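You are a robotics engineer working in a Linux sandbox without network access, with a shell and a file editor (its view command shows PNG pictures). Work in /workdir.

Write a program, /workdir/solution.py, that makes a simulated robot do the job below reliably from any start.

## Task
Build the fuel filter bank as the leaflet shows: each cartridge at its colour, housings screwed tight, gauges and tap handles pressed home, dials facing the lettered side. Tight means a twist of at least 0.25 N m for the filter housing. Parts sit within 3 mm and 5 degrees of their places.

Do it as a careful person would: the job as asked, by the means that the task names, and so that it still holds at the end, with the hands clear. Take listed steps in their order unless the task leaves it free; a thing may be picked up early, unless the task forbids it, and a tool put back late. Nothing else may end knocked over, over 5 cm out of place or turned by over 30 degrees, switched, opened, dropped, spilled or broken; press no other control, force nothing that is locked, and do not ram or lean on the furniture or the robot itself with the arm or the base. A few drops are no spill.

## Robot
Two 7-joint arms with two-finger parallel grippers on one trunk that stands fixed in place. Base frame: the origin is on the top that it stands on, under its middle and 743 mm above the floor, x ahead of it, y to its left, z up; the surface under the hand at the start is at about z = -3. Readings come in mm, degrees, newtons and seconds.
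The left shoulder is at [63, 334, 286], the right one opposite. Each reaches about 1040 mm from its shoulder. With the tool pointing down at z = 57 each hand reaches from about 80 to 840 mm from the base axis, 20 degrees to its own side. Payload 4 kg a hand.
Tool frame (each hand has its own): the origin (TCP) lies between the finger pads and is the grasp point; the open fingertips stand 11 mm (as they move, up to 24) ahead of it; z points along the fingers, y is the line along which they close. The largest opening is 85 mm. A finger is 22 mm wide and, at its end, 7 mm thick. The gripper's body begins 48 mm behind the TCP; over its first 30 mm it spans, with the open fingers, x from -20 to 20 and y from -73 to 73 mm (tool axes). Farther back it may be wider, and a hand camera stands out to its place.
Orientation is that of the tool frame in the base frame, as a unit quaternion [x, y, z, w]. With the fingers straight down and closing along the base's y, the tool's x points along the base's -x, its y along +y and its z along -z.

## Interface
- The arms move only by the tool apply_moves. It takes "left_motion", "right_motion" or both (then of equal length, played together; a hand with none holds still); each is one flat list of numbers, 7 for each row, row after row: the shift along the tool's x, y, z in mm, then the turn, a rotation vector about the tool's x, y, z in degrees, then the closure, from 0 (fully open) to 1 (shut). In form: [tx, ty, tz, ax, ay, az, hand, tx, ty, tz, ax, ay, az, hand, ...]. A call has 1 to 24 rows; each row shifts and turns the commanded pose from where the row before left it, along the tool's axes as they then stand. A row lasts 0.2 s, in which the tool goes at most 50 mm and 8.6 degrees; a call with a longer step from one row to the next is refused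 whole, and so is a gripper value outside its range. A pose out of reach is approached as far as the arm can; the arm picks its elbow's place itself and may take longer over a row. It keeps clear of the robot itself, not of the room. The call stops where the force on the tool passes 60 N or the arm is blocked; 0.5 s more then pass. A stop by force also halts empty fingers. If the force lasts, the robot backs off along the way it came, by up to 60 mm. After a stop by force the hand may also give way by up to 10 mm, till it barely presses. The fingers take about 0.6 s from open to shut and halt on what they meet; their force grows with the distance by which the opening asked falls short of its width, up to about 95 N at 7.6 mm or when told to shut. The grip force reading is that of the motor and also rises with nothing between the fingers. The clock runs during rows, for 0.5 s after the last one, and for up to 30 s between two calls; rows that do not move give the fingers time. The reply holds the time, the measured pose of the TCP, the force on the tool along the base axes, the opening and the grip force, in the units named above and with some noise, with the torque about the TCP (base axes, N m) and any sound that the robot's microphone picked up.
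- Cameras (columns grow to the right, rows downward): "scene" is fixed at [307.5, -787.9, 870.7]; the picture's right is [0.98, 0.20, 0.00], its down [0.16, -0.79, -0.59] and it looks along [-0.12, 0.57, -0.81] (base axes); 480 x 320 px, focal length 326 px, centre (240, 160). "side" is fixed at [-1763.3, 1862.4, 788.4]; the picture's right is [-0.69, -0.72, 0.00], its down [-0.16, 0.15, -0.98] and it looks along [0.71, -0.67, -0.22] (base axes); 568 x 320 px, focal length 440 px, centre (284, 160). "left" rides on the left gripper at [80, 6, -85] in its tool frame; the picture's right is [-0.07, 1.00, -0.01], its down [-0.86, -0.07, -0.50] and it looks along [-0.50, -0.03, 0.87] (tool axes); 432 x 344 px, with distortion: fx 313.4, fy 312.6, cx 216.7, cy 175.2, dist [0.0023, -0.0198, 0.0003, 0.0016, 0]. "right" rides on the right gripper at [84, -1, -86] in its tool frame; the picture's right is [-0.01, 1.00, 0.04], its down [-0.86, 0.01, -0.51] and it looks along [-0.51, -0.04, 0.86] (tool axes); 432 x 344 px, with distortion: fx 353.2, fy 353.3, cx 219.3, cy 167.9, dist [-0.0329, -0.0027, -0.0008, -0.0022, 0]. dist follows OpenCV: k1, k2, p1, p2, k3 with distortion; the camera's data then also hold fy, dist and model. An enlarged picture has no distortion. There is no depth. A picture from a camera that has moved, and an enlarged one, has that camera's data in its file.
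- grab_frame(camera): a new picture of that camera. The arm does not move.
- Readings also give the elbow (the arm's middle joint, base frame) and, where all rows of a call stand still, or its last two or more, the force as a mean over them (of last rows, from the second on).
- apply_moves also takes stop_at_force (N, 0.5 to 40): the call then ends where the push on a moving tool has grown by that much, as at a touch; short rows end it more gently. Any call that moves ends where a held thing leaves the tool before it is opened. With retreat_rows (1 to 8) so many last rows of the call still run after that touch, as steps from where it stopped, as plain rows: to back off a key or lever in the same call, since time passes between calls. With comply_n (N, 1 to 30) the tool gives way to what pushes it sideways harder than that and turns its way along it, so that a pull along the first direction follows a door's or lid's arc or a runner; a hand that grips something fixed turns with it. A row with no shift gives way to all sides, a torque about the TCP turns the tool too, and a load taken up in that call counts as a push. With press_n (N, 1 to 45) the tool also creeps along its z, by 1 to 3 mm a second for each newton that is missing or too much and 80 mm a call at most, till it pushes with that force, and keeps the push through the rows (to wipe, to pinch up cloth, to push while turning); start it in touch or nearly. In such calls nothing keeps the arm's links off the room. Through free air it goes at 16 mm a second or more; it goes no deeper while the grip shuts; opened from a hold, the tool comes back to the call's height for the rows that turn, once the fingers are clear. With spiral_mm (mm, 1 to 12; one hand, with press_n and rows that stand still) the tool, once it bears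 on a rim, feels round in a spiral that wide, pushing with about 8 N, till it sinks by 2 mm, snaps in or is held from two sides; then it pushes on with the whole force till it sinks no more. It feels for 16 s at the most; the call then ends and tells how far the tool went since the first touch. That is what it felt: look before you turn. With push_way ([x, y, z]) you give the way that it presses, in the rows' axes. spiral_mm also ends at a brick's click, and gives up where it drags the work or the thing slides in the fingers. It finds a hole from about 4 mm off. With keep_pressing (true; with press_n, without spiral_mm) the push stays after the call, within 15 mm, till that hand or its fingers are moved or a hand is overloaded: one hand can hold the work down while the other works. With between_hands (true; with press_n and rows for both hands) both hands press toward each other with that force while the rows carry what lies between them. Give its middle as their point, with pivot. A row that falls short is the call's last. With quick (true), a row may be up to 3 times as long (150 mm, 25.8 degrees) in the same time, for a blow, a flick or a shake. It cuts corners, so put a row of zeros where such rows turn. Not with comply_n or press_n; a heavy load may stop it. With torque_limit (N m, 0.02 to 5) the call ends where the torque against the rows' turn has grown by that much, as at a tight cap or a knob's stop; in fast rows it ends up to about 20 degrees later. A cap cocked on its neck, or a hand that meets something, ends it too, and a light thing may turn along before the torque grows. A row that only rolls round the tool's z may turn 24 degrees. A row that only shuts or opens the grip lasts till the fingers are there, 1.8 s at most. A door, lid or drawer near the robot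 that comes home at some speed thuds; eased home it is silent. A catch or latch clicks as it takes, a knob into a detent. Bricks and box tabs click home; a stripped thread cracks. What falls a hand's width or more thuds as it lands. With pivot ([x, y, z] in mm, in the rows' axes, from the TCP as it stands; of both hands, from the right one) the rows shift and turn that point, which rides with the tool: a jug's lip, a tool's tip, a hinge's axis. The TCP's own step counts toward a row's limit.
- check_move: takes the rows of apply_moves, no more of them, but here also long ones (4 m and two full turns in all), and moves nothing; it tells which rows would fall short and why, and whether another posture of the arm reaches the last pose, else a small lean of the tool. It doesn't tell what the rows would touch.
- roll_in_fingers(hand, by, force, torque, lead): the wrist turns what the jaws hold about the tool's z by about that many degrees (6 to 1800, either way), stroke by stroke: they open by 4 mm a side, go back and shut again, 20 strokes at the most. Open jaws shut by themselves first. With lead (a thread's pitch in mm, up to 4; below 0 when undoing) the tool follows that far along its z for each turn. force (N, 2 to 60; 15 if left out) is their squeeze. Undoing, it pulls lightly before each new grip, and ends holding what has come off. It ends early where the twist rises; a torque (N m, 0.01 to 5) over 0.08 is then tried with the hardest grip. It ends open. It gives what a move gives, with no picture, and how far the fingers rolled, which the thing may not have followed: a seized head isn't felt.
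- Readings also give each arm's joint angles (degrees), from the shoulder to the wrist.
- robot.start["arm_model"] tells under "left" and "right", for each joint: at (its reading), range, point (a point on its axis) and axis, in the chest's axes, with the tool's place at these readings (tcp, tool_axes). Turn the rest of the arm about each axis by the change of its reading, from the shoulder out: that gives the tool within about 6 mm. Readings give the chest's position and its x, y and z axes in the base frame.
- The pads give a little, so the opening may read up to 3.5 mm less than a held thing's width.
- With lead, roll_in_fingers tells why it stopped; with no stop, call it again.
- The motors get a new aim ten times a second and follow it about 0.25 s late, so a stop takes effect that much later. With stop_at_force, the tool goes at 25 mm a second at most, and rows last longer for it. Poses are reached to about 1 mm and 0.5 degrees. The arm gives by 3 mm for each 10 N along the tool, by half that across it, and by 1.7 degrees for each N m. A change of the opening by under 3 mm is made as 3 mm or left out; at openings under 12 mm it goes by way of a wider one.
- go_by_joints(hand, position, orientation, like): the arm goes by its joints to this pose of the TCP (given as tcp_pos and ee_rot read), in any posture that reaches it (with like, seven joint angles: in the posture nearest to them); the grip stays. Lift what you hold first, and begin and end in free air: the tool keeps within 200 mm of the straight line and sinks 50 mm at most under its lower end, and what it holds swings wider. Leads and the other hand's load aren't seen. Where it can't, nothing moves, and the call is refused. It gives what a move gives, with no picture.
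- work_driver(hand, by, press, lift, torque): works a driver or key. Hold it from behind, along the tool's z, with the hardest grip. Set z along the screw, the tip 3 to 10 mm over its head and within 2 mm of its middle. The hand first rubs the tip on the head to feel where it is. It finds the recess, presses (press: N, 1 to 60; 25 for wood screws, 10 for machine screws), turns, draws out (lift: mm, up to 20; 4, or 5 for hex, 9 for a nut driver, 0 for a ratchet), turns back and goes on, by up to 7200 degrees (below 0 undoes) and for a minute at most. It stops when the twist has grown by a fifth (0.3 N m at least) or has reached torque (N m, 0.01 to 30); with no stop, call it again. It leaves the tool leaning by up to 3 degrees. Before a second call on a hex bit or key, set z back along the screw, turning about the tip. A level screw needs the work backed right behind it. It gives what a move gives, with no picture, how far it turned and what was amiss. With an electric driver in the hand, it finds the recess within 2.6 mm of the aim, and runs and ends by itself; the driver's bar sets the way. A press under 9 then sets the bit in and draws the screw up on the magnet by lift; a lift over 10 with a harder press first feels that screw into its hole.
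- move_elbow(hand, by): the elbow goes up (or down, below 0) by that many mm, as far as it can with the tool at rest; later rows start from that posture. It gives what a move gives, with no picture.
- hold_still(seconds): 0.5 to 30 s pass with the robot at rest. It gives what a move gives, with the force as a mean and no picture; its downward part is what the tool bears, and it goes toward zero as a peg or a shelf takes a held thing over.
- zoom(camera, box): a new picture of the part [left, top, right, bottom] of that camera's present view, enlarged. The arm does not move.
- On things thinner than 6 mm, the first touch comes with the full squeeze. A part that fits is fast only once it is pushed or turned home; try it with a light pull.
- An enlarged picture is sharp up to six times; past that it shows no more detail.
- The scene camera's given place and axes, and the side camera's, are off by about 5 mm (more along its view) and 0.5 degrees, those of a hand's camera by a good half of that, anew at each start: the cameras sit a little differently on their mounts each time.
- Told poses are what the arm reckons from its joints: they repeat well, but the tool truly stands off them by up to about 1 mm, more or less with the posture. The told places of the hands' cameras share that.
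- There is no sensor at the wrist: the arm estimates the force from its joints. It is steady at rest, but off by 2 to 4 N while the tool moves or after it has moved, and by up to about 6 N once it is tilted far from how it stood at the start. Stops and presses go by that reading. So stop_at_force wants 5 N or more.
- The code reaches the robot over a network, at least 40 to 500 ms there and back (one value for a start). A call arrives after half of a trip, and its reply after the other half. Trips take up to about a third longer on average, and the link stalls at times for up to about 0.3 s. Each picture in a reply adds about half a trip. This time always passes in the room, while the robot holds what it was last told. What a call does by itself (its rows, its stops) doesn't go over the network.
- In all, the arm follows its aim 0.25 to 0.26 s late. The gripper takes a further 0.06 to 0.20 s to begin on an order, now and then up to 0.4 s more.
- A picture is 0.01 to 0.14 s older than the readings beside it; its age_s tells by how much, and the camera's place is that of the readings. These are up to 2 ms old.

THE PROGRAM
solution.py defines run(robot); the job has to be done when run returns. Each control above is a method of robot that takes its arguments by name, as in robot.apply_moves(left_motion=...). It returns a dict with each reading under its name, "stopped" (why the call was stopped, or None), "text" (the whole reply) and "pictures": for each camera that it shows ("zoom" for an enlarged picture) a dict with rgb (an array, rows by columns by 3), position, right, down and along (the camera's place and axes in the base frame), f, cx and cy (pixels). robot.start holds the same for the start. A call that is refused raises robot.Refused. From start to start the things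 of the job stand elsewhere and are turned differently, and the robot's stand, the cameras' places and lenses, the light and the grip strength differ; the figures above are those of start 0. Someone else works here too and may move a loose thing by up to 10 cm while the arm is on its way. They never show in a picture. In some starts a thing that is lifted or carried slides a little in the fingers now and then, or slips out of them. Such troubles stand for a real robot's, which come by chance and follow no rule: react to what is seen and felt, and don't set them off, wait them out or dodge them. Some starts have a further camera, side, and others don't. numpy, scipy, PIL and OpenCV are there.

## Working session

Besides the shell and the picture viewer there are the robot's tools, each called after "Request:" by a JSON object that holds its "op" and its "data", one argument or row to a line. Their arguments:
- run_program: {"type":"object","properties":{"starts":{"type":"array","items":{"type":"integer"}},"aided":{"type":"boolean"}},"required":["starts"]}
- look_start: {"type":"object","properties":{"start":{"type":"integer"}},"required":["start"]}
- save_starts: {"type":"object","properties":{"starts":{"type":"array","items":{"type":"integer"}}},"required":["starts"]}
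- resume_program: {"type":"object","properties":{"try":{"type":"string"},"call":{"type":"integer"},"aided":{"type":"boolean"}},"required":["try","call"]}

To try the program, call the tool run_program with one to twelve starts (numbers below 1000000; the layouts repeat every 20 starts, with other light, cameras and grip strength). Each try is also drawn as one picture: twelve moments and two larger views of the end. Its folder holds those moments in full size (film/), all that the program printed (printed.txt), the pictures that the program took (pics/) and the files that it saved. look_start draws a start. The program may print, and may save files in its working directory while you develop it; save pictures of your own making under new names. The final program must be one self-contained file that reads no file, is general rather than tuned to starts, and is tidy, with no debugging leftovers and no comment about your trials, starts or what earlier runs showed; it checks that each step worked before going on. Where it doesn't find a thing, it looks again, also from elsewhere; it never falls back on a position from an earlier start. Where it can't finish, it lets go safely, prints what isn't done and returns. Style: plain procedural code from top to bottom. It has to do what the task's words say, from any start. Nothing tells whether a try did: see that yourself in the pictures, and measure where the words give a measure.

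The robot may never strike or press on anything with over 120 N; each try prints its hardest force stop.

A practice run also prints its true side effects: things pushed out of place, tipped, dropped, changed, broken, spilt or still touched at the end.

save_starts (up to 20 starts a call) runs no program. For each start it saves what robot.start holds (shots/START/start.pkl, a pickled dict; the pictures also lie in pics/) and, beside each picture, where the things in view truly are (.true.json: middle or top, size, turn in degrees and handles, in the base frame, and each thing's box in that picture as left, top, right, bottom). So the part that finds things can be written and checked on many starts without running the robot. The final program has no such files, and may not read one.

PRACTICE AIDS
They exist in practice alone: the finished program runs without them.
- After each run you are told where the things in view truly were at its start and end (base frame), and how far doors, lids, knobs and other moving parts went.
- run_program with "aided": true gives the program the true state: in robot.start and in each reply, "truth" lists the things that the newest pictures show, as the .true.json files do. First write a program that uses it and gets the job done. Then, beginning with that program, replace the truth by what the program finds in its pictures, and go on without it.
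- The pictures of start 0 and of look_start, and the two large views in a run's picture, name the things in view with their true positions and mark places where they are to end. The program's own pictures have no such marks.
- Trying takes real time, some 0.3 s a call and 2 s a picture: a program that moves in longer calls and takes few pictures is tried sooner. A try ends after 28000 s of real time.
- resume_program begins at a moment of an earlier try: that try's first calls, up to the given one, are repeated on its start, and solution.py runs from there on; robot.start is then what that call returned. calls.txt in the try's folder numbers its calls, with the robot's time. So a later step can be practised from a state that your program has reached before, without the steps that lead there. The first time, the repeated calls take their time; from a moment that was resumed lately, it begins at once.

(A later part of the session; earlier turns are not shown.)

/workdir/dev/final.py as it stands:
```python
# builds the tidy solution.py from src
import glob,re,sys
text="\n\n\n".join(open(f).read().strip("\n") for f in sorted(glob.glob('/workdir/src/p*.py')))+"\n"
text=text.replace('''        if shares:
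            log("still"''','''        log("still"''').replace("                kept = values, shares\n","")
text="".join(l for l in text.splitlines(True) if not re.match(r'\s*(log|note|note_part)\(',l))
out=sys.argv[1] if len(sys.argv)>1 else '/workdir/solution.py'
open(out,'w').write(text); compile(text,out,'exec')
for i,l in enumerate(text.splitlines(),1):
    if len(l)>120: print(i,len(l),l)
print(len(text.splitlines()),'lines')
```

```bash
cd /workdir && ls && ls runs | tail -20 && python3 dev/final.py && wc -l solution.py && python3 -c "import ast;ast.parse(open('solution.py').read())" && grep -n "open(" solution.py | head
```

```text
dev
pics
runs
shots
solution.py
src
start0
v
030_start41
030_start43
030_start45
030_start46
030_start47
030_start49
030_start50
030_start51
030_start59
031_start45
032_start45
033_start52
033_start53
033_start54
033_start56
033_start57
033_start58
033_start64
033_start65
033_start71
2183 lines
2183 solution.py
```

```bash
cd /workdir; ls runs/033_start52 runs/033_start52/film; cat runs/033_start52/printed.txt | tail; tail -120 solution.py
```

```text
runs/033_start52:
calls.txt
ck_0.pkl
ck_1.pkl
ck_10.pkl
ck_11.pkl
ck_12.pkl
ck_13.pkl
ck_14.pkl
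ck_15.pkl
ck_16.pkl
ck_17.pkl
ck_18.pkl
ck_2.pkl
ck_3.pkl
ck_4.pkl
ck_5.pkl
ck_6.pkl
ck_7.pkl
ck_8.pkl
ck_9.pkl
film
film.png
fits
log.txt
pics
printed.txt
solution.py
start.pkl
views

runs/033_start52/film:
00_0s.png
01_62s.png
02_134s.png
03_253s.png
04_352s.png
05_495s.png
06_681s.png
07_938s.png
08_1272s.png
09_1632s.png
10_1910s.png
11_2172s.png
The filter bank is built.
 wall 3039 MB 360
    else:
        home = pose[2, 3] < part["pose"][2, 3] + 3
    require(home, f"the {kind} is not home")


# ---------------------------------------------------------------- the job

def list_seats():
    """The seats in the leaflet's order. Mouths are the heights above a seat at which its part enters something."""
    scale, top = W["scale"], BOSS_HEIGHT + 65.5

    def seat(kind, at, height, mouths, colour=None):
        return {"kind": kind, "colour": colour, "part": None, "mouths": [(mouth - height) * scale for mouth in mouths],
                "let_go": mouths[0] * scale - 5 if kind == "ring" else 0.0,
                "pose": W["bank"] @ shift(*at[:2, 3] * scale, height * scale)}

    return ([seat("ring", at, 0, [33]) for at in STATIONS]
            + [seat("tube", at, BOSS_HEIGHT, [33]) for at in STATIONS]
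            + [seat("cartridge", at, BOSS_HEIGHT, [top], colour) for at, colour in zip(STATIONS, W["labels"])]
            + [seat("plug", at, top - 11.2, [top]) for at in STATIONS]
            + [seat("housing", at, 3.6, [top + 4, BOSS_HEIGHT]) for at in STATIONS]
            + [seat("handle", at, TAP_HEIGHT, [22.8], colour) for at, colour in zip(TAPS, ("red", "green"))]
            + [seat("gauge", at, 2.0, [SOCKET_HEIGHT]) for at in SOCKETS])


def free_hands():
    """Puts down what a hand still holds, and notes where a part has slipped out."""
    for hand in HANDS:
        part = W["held"][hand]
        if part:
            pause()
            if is_holding(hand):
                put_down(hand)
                continue
            part["pose"] = held_pose(hand)
            W["held"][hand] = None
            if part["seat"] and off_seat(part["pose"], part["seat"]) < 8:
                leave_on_seat(part)
            else:
                forget(part)


def best_pick(parts, seat):
    for part in parts:
        part["seat"] = seat
    return min(filter(None, map(pick_plan, parts)), key=lambda plan: plan["cost"], default=None)


def rearrange(wanted):
    """Moves a wanted part, or else the nearest part that crowds one, to free bench."""
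    def nearness(part):
        return min(norm(middle_of(part) - middle_of(other)) for other in wanted)

    for part in wanted:
        if not inspect(part):
            return forget(part)
    for part in sorted(loose_parts(), key=nearness):
        plan = nearness(part) < 150 and best_pick([part], None)
        if plan:
            pick_up(plan, wary=False)
            return put_down(plan["hand"])


def fill(seat):
    """Fits a part to a seat, trying anew after a setback. Tells whether it did."""
    for attempt in range(10):
        try:
            free_hands()
            if not seat["part"]:
                if W["lost_at"] or not loose_parts(seat):
                    search()
                if not loose_parts(seat):
                    print(f"No {seat['kind']} is to be found.")
                    return False
                wanted = [part for part in loose_parts(seat) if off_seat(part["pose"], seat) < 25] or loose_parts(seat)
                plan = best_pick(wanted, seat)
                if not plan:
                    rearrange(wanted)
                    continue
                pick_up(plan, wary=attempt < 2)
                if not plan["hold"]["top"]:
                    hand_over(plan["hand"])
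                insert(plan["hand"] if plan["hold"]["top"] else OTHER[plan["hand"]])
            secure(seat["part"])
            return True
        except Setback as trouble:
            print(f"Setback with a {seat['kind']}: {trouble}.")
    return False


def stand_clear():
    """Frees the hands and draws both arms back from the work."""
    try:
        free_hands()
        for hand in HANDS:
            any(travel(hand, parked) for parked in parkings(hand, (0, 30, -30)))
    except Setback as trouble:
        print(f"The hands could not be drawn back: {trouble}.")


def begin(robot):
    W.update(robot=robot, now=robot.start, bench=-3.0, scale=1.0, shapes=SHAPES, parts=[], lost_at=[], fixtures=[],
             tray=[], held=dict.fromkeys(HANDS), closure=dict.fromkeys(HANDS, 1.0), grey={}, snapped=False,
             lens_error=dict.fromkeys(HANDS, np.eye(4)), mounts={hand: [] for hand in HANDS})
    W["aim"] = {hand: tool(hand) for hand in HANDS}


def run(robot):
    begin(robot)
    try:
        survey()
    except Setback as trouble:
        print(f"Nothing is fitted: {trouble}.")
        return
    seats = list_seats()
    while seats and fill(seats[0]):
        seats.pop(0)
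    stand_clear()
    names = [" ".join(filter(None, sort_of(seat)[::-1])) for seat in seats]
    print(f"Not done: {', '.join(names)}." if seats else "The filter bank is built.")
```

Request:
{"op": "run_program", "data": {
  "starts": [100,101,102,103,104,105,106,107]
}}

```text
start 100: the program ran to its end; ended at 2106 s after 1072 calls; force stops 0; side effects: none; picture: runs/034_start100/film.png
truly, at the start (base frame, mm): seal ring middle [206.0, -330.0, 16.0], turned 70.0 degrees; core tube middle [360.0, -327.0, 39.0], turned -168.0 degrees; coarse cartridge middle [389.0, 304.0, 30.0], turned 51.0 degrees; end plug middle [220.0, -141.0, 10.0], turned -14.0 degrees; core tube middle [394.0, -404.0, 39.0], turned 104.0 degrees; medium cartridge middle [301.0, 187.0, 30.0], turned -146.0 degrees; end plug middle [475.0, -514.0, 10.0], turned 169.0 degrees; seal ring middle [202.0, -475.0, 16.0], turned 94.0 degrees; core tube middle [371.0, -479.0, 39.0], turned -7.0 degrees; fine cartridge middle [429.0, 238.0, 30.0], turned 20.0 degrees; end plug middle [360.0, -161.0, 10.0], turned -41.0 degrees; filter housing middle [308.0, 428.0, 47.0], turned -115.0 degrees; filter housing middle [556.0, 261.0, 21.0], turned 138.0 degrees; filter housing middle [410.0, 153.0, 21.0], turned -70.0 degrees; pressure gauge middle [305.0, -328.0, 16.0], turned 2.0 degrees; red tap handle middle [135.0, 135.0, 5.0], turned 124.0 degrees
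truly, at the end (base frame, mm): seal ring middle [265.0, 34.0, 33.0], turned -148.0 degrees; coarse cartridge middle [265.0, 34.0, 78.0], turned -45.0 degrees; end plug middle [279.0, -117.0, 112.0], turned -13.0 degrees; seal ring middle [272.0, -41.0, 33.0], turned -130.0 degrees; medium cartridge middle [273.0, -41.0, 78.0], turned -102.0 degrees; end plug middle [272.0, -41.0, 112.0], turned -107.0 degrees; seal ring middle [279.0, -118.0, 33.0], turned -176.0 degrees; fine cartridge middle [279.0, -117.0, 78.0], turned -71.0 degrees; end plug middle [265.0, 35.0, 112.0], turned -29.0 degrees; filter housing middle [265.0, 34.0, 84.0], turned -42.0 degrees; filter housing middle [279.0, -118.0, 84.0], turned 138.0 degrees; filter housing middle [272.0, -42.0, 84.0], turned 151.0 degrees; pressure gauge middle [308.0, -172.0, 65.0], turned -84.0 degrees; red tap handle middle [236.0, 89.0, 55.0], turned 95.0 degrees; pressure gauge middle [284.0, 93.0, 65.0], turned -84.0 degrees; green tap handle middle [260.0, -176.0, 55.0], turned 95.0 degrees
Setback with a handle: the right arm was stopped (stopped in row 5 (right hand): the held thing left the tool; the commanded pose is now the measured one).
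The filter bank is built.

start 101: the program ran to its end; ended at 2162 s after 1013 calls; force stops 0; side effects: none; picture: runs/034_start101/film.png
truly, at the start (base frame, mm): seal ring middle [242.0, -397.0, 13.0], turned 76.0 degrees; core tube middle [443.0, -434.0, 37.0], turned 154.0 degrees; coarse cartridge middle [329.0, 93.0, 28.0], turned 85.0 degrees; end plug middle [334.0, -298.0, 7.0], turned 51.0 degrees; seal ring middle [230.0, -468.0, 13.0], turned 68.0 degrees; core tube middle [414.0, -506.0, 37.0], turned -110.0 degrees; medium cartridge middle [441.0, 55.0, 28.0], turned -146.0 degrees; end plug middle [429.0, -295.0, 7.0], turned 63.0 degrees; seal ring middle [221.0, -542.0, 13.0], turned 91.0 degrees; core tube middle [378.0, -584.0, 37.0], turned -15.0 degrees; fine cartridge middle [304.0, 251.0, 28.0], turned 145.0 degrees; end plug middle [160.0, -310.0, 7.0], turned -164.0 degrees; filter housing middle [433.0, 386.0, 18.0], turned 169.0 degrees; filter housing middle [513.0, 198.0, 18.0], turned -37.0 degrees; filter housing middle [440.0, -44.0, 18.0], turned 85.0 degrees; pressure gauge middle [459.0, -480.0, 9.0], turned -16.0 degrees
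truly, at the end (base frame, mm): seal ring middle [296.0, -36.0, 31.0], turned -161.0 degrees; core tube middle [297.0, -37.0, 78.0], turned 168.0 degrees; coarse cartridge middle [297.0, -37.0, 78.0], turned 121.0 degrees; end plug middle [297.0, -37.0, 114.0], turned 124.0 degrees; seal ring middle [281.0, -197.0, 31.0], turned 134.0 degrees; core tube middle [289.0, -116.0, 78.0], turned -100.0 degrees; medium cartridge middle [289.0, -116.0, 78.0], turned -97.0 degrees; end plug middle [289.0, -116.0, 114.0], turned 158.0 degrees; seal ring middle [288.0, -116.0, 31.0], turned 161.0 degrees; core tube middle [281.0, -196.0, 78.0], turned -29.0 degrees; fine cartridge middle [280.0, -196.0, 78.0], turned 44.0 degrees; end plug middle [281.0, -196.0, 114.0], turned 179.0 degrees; filter housing middle [280.0, -196.0, 84.0], turned 86.0 degrees; filter housing middle [297.0, -37.0, 84.0], turned -94.0 degrees; filter housing middle [288.0, -116.0, 84.0], turned 72.0 degrees; pressure gauge middle [300.0, -257.0, 64.0], turned -95.0 degrees
Setback with a tube: the right arm was stopped (stopped in row 6 (right hand): the held thing left the tool; the commanded pose is now the measured one).
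The filter bank is built.

start 102: the program ran to its end; ended at 2021 s after 997 calls; force stops 0; side effects: none; picture: runs/034_start102/film.png
truly, at the start (base frame, mm): seal ring middle [320.0, -525.0, 13.0], turned 121.0 degrees; core tube middle [527.0, -464.0, 40.0], turned -120.0 degrees; coarse cartridge middle [278.0, 127.0, 29.0], turned -11.0 degrees; end plug middle [569.0, -506.0, 6.0], turned 107.0 degrees; seal ring middle [330.0, -599.0, 13.0], turned -83.0 degrees; core tube middle [517.0, -544.0, 40.0], turned 97.0 degrees; medium cartridge middle [333.0, 196.0, 29.0], turned -174.0 degrees; end plug middle [212.0, -385.0, 6.0], turned 48.0 degrees; seal ring middle [353.0, -681.0, 13.0], turned -73.0 degrees; core tube middle [525.0, -641.0, 40.0], turned 155.0 degrees; fine cartridge middle [236.0, 54.0, 29.0], turned -56.0 degrees; end plug middle [349.0, -399.0, 13.0], turned 112.0 degrees; filter housing middle [233.0, 312.0, 19.0], turned 2.0 degrees; filter housing middle [397.0, 132.0, 49.0], turned -87.0 degrees; filter housing middle [404.0, 16.0, 19.0], turned -42.0 degrees; pressure gauge middle [455.0, -417.0, 3.0], turned -48.0 degrees
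truly, at the end (base frame, mm): seal ring middle [285.0, -121.0, 33.0], turned 168.0 degrees; core tube middle [304.0, -296.0, 85.0], turned -12.0 degrees; coarse cartridge middle [285.0, -121.0, 85.0], turned -71.0 degrees; end plug middle [285.0, -121.0, 124.0], turned -134.0 degrees; seal ring middle [294.0, -208.0, 33.0], turned -12.0 degrees; core tube middle [285.0, -121.0, 85.0], turned -141.0 degrees; medium cartridge middle [294.0, -209.0, 85.0], turned 103.0 degrees; end plug middle [294.0, -209.0, 124.0], turned 106.0 degrees; seal ring middle [304.0, -295.0, 33.0], turned 25.0 degrees; core tube middle [294.0, -209.0, 85.0], turned -51.0 degrees; fine cartridge middle [304.0, -296.0, 85.0], turned -172.0 degrees; end plug middle [304.0, -296.0, 124.0], turned -160.0 degrees; filter housing middle [304.0, -296.0, 91.0], turned -147.0 degrees; filter housing middle [285.0, -121.0, 91.0], turned -92.0 degrees; filter housing middle [294.0, -208.0, 91.0], turned 35.0 degrees; pressure gauge middle [339.0, -358.0, 69.0], turned -84.0 degrees
The filter bank is built.

start 103: the program ran to its end; ended at 2171 s after 1050 calls; force stops 0; side effects: none; picture: runs/034_start103/film.png
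truly, at the start (base frame, mm): seal ring middle [236.0, -324.0, 11.0], turned -81.0 degrees; core tube middle [399.0, -303.0, 34.0], turned 139.0 degrees; coarse cartridge middle [390.0, 392.0, 25.0], turned 29.0 degrees; end plug middle [132.0, -145.0, 5.0], turned 83.0 degrees; seal ring middle [252.0, -391.0, 11.0], turned -57.0 degrees; core tube middle [407.0, -348.0, 34.0], turned -94.0 degrees; medium cartridge middle [173.0, 311.0, 25.0], turned -95.0 degrees; end plug middle [398.0, -76.0, 5.0], turned 147.0 degrees; seal ring middle [256.0, -458.0, 11.0], turned 115.0 degrees; core tube middle [428.0, -450.0, 34.0], turned -172.0 degrees; fine cartridge middle [208.0, 201.0, 25.0], turned -21.0 degrees; end plug middle [225.0, -241.0, 5.0], turned -130.0 degrees; filter housing middle [276.0, 453.0, 16.0], turned -6.0 degrees; filter housing middle [406.0, 310.0, 16.0], turned -25.0 degrees; filter housing middle [474.0, 167.0, 16.0], turned 101.0 degrees; pressure gauge middle [337.0, -394.0, 11.0], turned 176.0 degrees
truly, at the end (base frame, mm): seal ring middle [285.0, 26.0, 28.0], turned 26.0 degrees; core tube middle [286.0, 26.0, 73.0], turned 178.0 degrees; coarse cartridge middle [287.0, 26.0, 73.0], turned -77.0 degrees; end plug middle [274.0, -126.0, 107.0], turned 147.0 degrees; seal ring middle [281.0, -50.0, 28.0], turned 43.0 degrees; core tube middle [280.0, -49.0, 73.0], turned 2.0 degrees; medium cartridge middle [280.0, -50.0, 73.0], turned -78.0 degrees; end plug middle [280.0, -50.0, 107.0], turned 89.0 degrees; seal ring middle [275.0, -125.0, 28.0], turned -170.0 degrees; core tube middle [120.0, -176.0, 1.0], turned -31.0 degrees; fine cartridge middle [275.0, -126.0, 73.0], turned -8.0 degrees; end plug middle [287.0, 26.0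, 107.0], turned -53.0 degrees; filter housing middle [275.0, -126.0, 79.0], turned -161.0 degrees; filter housing middle [280.0, -50.0, 79.0], turned 15.0 degrees; filter housing middle [286.0, 26.0, 79.0], turned 1.0 degrees; pressure gauge middle [295.0, -184.0, 60.0], turned -95.0 degrees
Setback with a plug: a part is no longer where it was.
The filter bank is built.

start 104: the program ran to its end; ended at 2334 s after 1099 calls; force stops 0; side effects: none; picture: runs/034_start104/film.png
truly, at the start (base frame, mm): seal ring middle [219.0, -234.0, 11.0], turned -111.0 degrees; core tube middle [407.0, -232.0, 35.0], turned -11.0 degrees; coarse cartridge middle [299.0, 360.0, 25.0], turned -145.0 degrees; end plug middle [210.0, -451.0, 4.0], turned -70.0 degrees; seal ring middle [210.0, -306.0, 11.0], turned 103.0 degrees; core tube middle [383.0, -304.0, 35.0], turned -143.0 degrees; medium cartridge middle [327.0, 445.0, 25.0], turned -91.0 degrees; end plug middle [430.0, -13.0, 4.0], turned 64.0 degrees; seal ring middle [200.0, -377.0, 11.0], turned 97.0 degrees; core tube middle [407.0, -391.0, 35.0], turned -101.0 degrees; fine cartridge middle [351.0, 241.0, 25.0], turned -35.0 degrees; end plug middle [432.0, -387.0, 4.0], turned -93.0 degrees; filter housing middle [458.0, 502.0, 16.0], turned 114.0 degrees; filter housing middle [422.0, 351.0, 16.0], turned 147.0 degrees; filter housing middle [414.0, 148.0, 16.0], turned 160.0 degrees; pressure gauge middle [473.0, -250.0, 1.0], turned 113.0 degrees
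truly, at the end (base frame, mm): seal ring middle [263.0, 107.0, 28.0], turned -46.0 degrees; coarse cartridge middle [262.0, 107.0, 76.0], turned 121.0 degrees; end plug middle [253.0, -51.0, 111.0], turned -63.0 degrees; medium cartridge middle [258.0, 28.0, 76.0], turned -165.0 degrees; end plug middle [263.0, 106.0, 111.0], turned 103.0 degrees; seal ring middle [252.0, -52.0, 28.0], turned -138.0 degrees; fine cartridge middle [252.0, -51.0, 76.0], turned -32.0 degrees; end plug middle [258.0, 29.0, 111.0], turned -79.0 degrees; filter housing middle [253.0, -51.0, 81.0], turned -9.0 degrees; filter housing middle [258.0, 28.0, 81.0], turned 169.0 degrees; filter housing middle [262.0, 107.0, 81.0], turned -8.0 degrees; pressure gauge middle [291.0, 165.0, 61.0], turned -95.0 degrees; red tap handle middle [241.0, 168.0, 51.0], turned -94.0 degrees; pressure gauge middle [274.0, -112.0, 61.0], turned -95.0 degrees; green tap handle middle [224.0, -109.0, 51.0], turned 86.0 degrees; filter parts board middle [297.0, -311.0, 5.0], turned -93.0 degrees
Setback with a tube: the left arm was stopped (stopped in row 4 (left hand): the held thing left the tool; the commanded pose is now the measured one).
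The filter bank is built.

start 105: the program ran to its end; ended at 2240 s after 1025 calls; force stops 0; side effects: none; picture: runs/034_start105/film.png
truly, at the start (base frame, mm): seal ring middle [189.0, -248.0, 16.0], turned -73.0 degrees; core tube middle [376.0, -263.0, 39.0], turned 127.0 degrees; coarse cartridge middle [194.0, 248.0, 30.0], turned -150.0 degrees; end plug middle [329.0, -199.0, 10.0], turned 122.0 degrees; seal ring middle [187.0, -315.0, 16.0], turned -92.0 degrees; core tube middle [349.0, -342.0, 39.0], turned 175.0 degrees; medium cartridge middle [296.0, 202.0, 30.0], turned 41.0 degrees; end plug middle [125.0, -268.0, 10.0], turned -26.0 degrees; seal ring middle [194.0, -386.0, 16.0], turned 100.0 degrees; core tube middle [357.0, -374.0, 39.0], turned -78.0 degrees; fine cartridge middle [189.0, 503.0, 30.0], turned 170.0 degrees; end plug middle [296.0, -393.0, 19.0], turned 21.0 degrees; filter housing middle [333.0, 398.0, 21.0], turned -100.0 degrees; filter housing middle [455.0, 324.0, 21.0], turned 110.0 degrees; filter housing middle [417.0, 133.0, 21.0], turned -116.0 degrees; pressure gauge middle [270.0, -281.0, 16.0], turned -49.0 degrees
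truly, at the end (base frame, mm): coarse cartridge middle [268.0, 70.0, 79.0], turned -141.0 degrees; end plug middle [267.0, 69.0, 113.0], turned -149.0 degrees; core tube middle [258.0, -7.0, 79.0], turned -152.0 degrees; medium cartridge middle [258.0, -7.0, 79.0], turned 73.0 degrees; end plug middle [259.0, -7.0, 113.0], turned -43.0 degrees; seal ring middle [249.0, -82.0, 33.0], turned -141.0 degrees; fine cartridge middle [249.0, -82.0, 79.0], turned -69.0 degrees; filter housing middle [249.0, -83.0, 84.0], turned 119.0 degrees; filter housing middle [267.0, 70.0, 84.0], turned 113.0 degrees; filter housing middle [258.0, -7.0, 84.0], turned 116.0 degrees; pressure gauge middle [267.0, -142.0, 65.0], turned -97.0 degrees; red tap handle middle [250.0, 129.0, 55.0], turned -97.0 degrees; pressure gauge middle [298.0, 123.0, 65.0], turned -96.0 degrees; green tap handle middle [219.0, -136.0, 55.0], turned 83.0 degrees; filter parts board middle [271.0, -317.0, 10.0], turned -91.0 degrees
Setback with a tube: a part is no longer where it was.
Setback with a plug: a part lies otherwise than it seemed.
The filter bank is built.

start 106: the program ran to its end; ended at 2312 s after 1103 calls; force stops 0; side effects: none; picture: runs/034_start106/film.png
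truly, at the start (base frame, mm): seal ring middle [108.0, -58.0, 15.0], turned -49.0 degrees; core tube middle [273.0, 59.0, 39.0], turned -115.0 degrees; coarse cartridge middle [288.0, 812.0, 29.0], turned -143.0 degrees; end plug middle [521.0, 21.0, 8.0], turned -64.0 degrees; seal ring middle [145.0, -114.0, 15.0], turned -73.0 degrees; core tube middle [283.0, -18.0, 39.0], turned -109.0 degrees; medium cartridge middle [360.0, 671.0, 29.0], turned -12.0 degrees; end plug middle [471.0, 146.0, 8.0], turned 103.0 degrees; seal ring middle [185.0, -182.0, 15.0], turned -68.0 degrees; core tube middle [330.0, -75.0, 39.0], turned -146.0 degrees; fine cartridge middle [405.0, 575.0, 29.0], turned 65.0 degrees; end plug middle [439.0, -191.0, 8.0], turned -123.0 degrees; filter housing middle [525.0, 752.0, 20.0], turned -136.0 degrees; filter housing middle [504.0, 623.0, 20.0], turned -164.0 degrees; filter housing middle [494.0, 521.0, 20.0], turned -7.0 degrees; pressure gauge middle [207.0, -3.0, 15.0], turned -55.0 degrees
truly, at the end (base frame, mm): core tube middle [294.0, 386.0, 80.0], turned -1.0 degrees; coarse cartridge middle [294.0, 386.0, 80.0], turned 127.0 degrees; end plug middle [290.0, 305.0, 116.0], turned 38.0 degrees; core tube middle [284.0, 225.0, 80.0], turned -25.0 degrees; medium cartridge middle [290.0, 306.0, 80.0], turned -109.0 degrees; end plug middle [295.0, 386.0, 116.0], turned -141.0 degrees; seal ring middle [294.0, 386.0, 32.0], turned 101.0 degrees; core tube middle [289.0, 305.0, 80.0], turned -73.0 degrees; fine cartridge middle [284.0, 226.0, 80.0], turned -42.0 degrees; end plug middle [285.0, 225.0, 116.0], turned -9.0 degrees; filter housing middle [284.0, 225.0, 86.0], turned 15.0 degrees; filter housing middle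 [294.0, 386.0, 86.0], turned 20.0 degrees; filter housing middle [289.0, 306.0, 86.0], turned 20.0 degrees; pressure gauge middle [306.0, 164.0, 66.0], turned -93.0 degrees; red tap handle middle [272.0, 447.0, 56.0], turned 87.0 degrees; pressure gauge middle [323.0, 444.0, 66.0], turned -94.0 degrees
Setback with a tube: a part is no longer where it was.
Setback with a housing: a part lies otherwise than it seemed.
Setback with a housing: a part lies otherwise than it seemed.
Setback with a housing: the hands cannot meet.
Setback with a housing: a part lies otherwise than it seemed.
The filter bank is built.

start 107: the program ran to its end; ended at 2445 s after 1022 calls; force stops 1, the hardest at 60 N; side effects: none; picture: runs/034_start107/film.png
truly, at the start (base frame, mm): seal ring middle [191.0, -311.0, 21.0], turned -77.0 degrees; core tube middle [386.0, -273.0, 47.0], turned -178.0 degrees; coarse cartridge middle [235.0, 350.0, 36.0], turned -157.0 degrees; end plug middle [158.0, -254.0, 14.0], turned 69.0 degrees; seal ring middle [219.0, -382.0, 21.0], turned -67.0 degrees; core tube middle [421.0, -327.0, 47.0], turned -35.0 degrees; medium cartridge middle [340.0, 239.0, 36.0], turned -108.0 degrees; end plug middle [209.0, -106.0, 14.0], turned -133.0 degrees; seal ring middle [244.0, -465.0, 21.0], turned -52.0 degrees; core tube middle [410.0, -404.0, 47.0], turned 23.0 degrees; fine cartridge middle [329.0, 319.0, 36.0], turned -46.0 degrees; end plug middle [411.0, -165.0, 14.0], turned 152.0 degrees; filter housing middle [225.0, 483.0, 26.0], turned -82.0 degrees; filter housing middle [447.0, 436.0, 26.0], turned -146.0 degrees; filter housing middle [418.0, 129.0, 26.0], turned 44.0 degrees; pressure gauge middle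 [560.0, -278.0, 10.0], turned 137.0 degrees
truly, at the end (base frame, mm): seal ring middle [292.0, 5.0, 39.0], turned 56.0 degrees; core tube middle [284.0, 89.0, 90.0], turned -89.0 degrees; coarse cartridge middle [284.0, 90.0, 90.0], turned 145.0 degrees; end plug middle [291.0, 4.0, 128.0], turned 83.0 degrees; seal ring middle [283.0, 89.0, 39.0], turned 61.0 degrees; core tube middle [291.0, 5.0, 90.0], turned 79.0 degrees; medium cartridge middle [291.0, 5.0, 90.0], turned -66.0 degrees; end plug middle [284.0, 89.0, 128.0], turned -79.0 degrees; seal ring middle [300.0, -80.0, 39.0], turned 72.0 degrees; core tube middle [299.0, -79.0, 90.0], turned 149.0 degrees; fine cartridge middle [300.0, -80.0, 90.0], turned -141.0 degrees; end plug middle [300.0, -79.0, 128.0], turned 155.0 degrees; filter housing middle [299.0, -80.0, 96.0], turned 104.0 degrees; filter housing middle [291.0, 5.0, 96.0], turned 123.0 degrees; filter housing middle [283.0, 89.0, 96.0], turned 123.0 degrees; pressure gauge middle [304.0, 155.0, 75.0], turned -84.0 degrees
Setback with a plug: the right hand missed the plug.
Setback with a plug: a part is no longer where it was.
The filter bank is built.
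```

```bash
cd /workdir; ls runs/034_start103 runs/034_start103/film; ls runs/034_start103/pics | wc -l; head -5 runs/034_start103/calls.txt; ls src; wc -l src/*
```

```text
runs/034_start103:
calls.txt
film
film.png
pics
printed.txt
solution.py

runs/034_start103/film:
00_0s.png
01_62s.png
02_151s.png
03_248s.png
04_342s.png
05_474s.png
06_740s.png
07_1010s.png
08_1274s.png
09_1500s.png
10_1925s.png
11_2171s.png
360
1 0.8 s apply_moves
2 1.0 s grab_frame
3 1.4 s zoom
4 1.7 s zoom
5 15.3 s apply_moves
p0_geom.py
p1_shapes.py
p2_fit.py
p3_move.py
p4a_scan.py
p4b_find.py
p4c_survey.py
p5_plan.py
p6_hand.py
p7_job.py
   151 src/p0_geom.py
   136 src/p1_shapes.py
   131 src/p2_fit.py
   395 src/p3_move.py
   132 src/p4a_scan.py
   253 src/p4b_find.py
   221 src/p4c_survey.py
   218 src/p5_plan.py
   456 src/p6_hand.py
   118 src/p7_job.py
  2211 total
```

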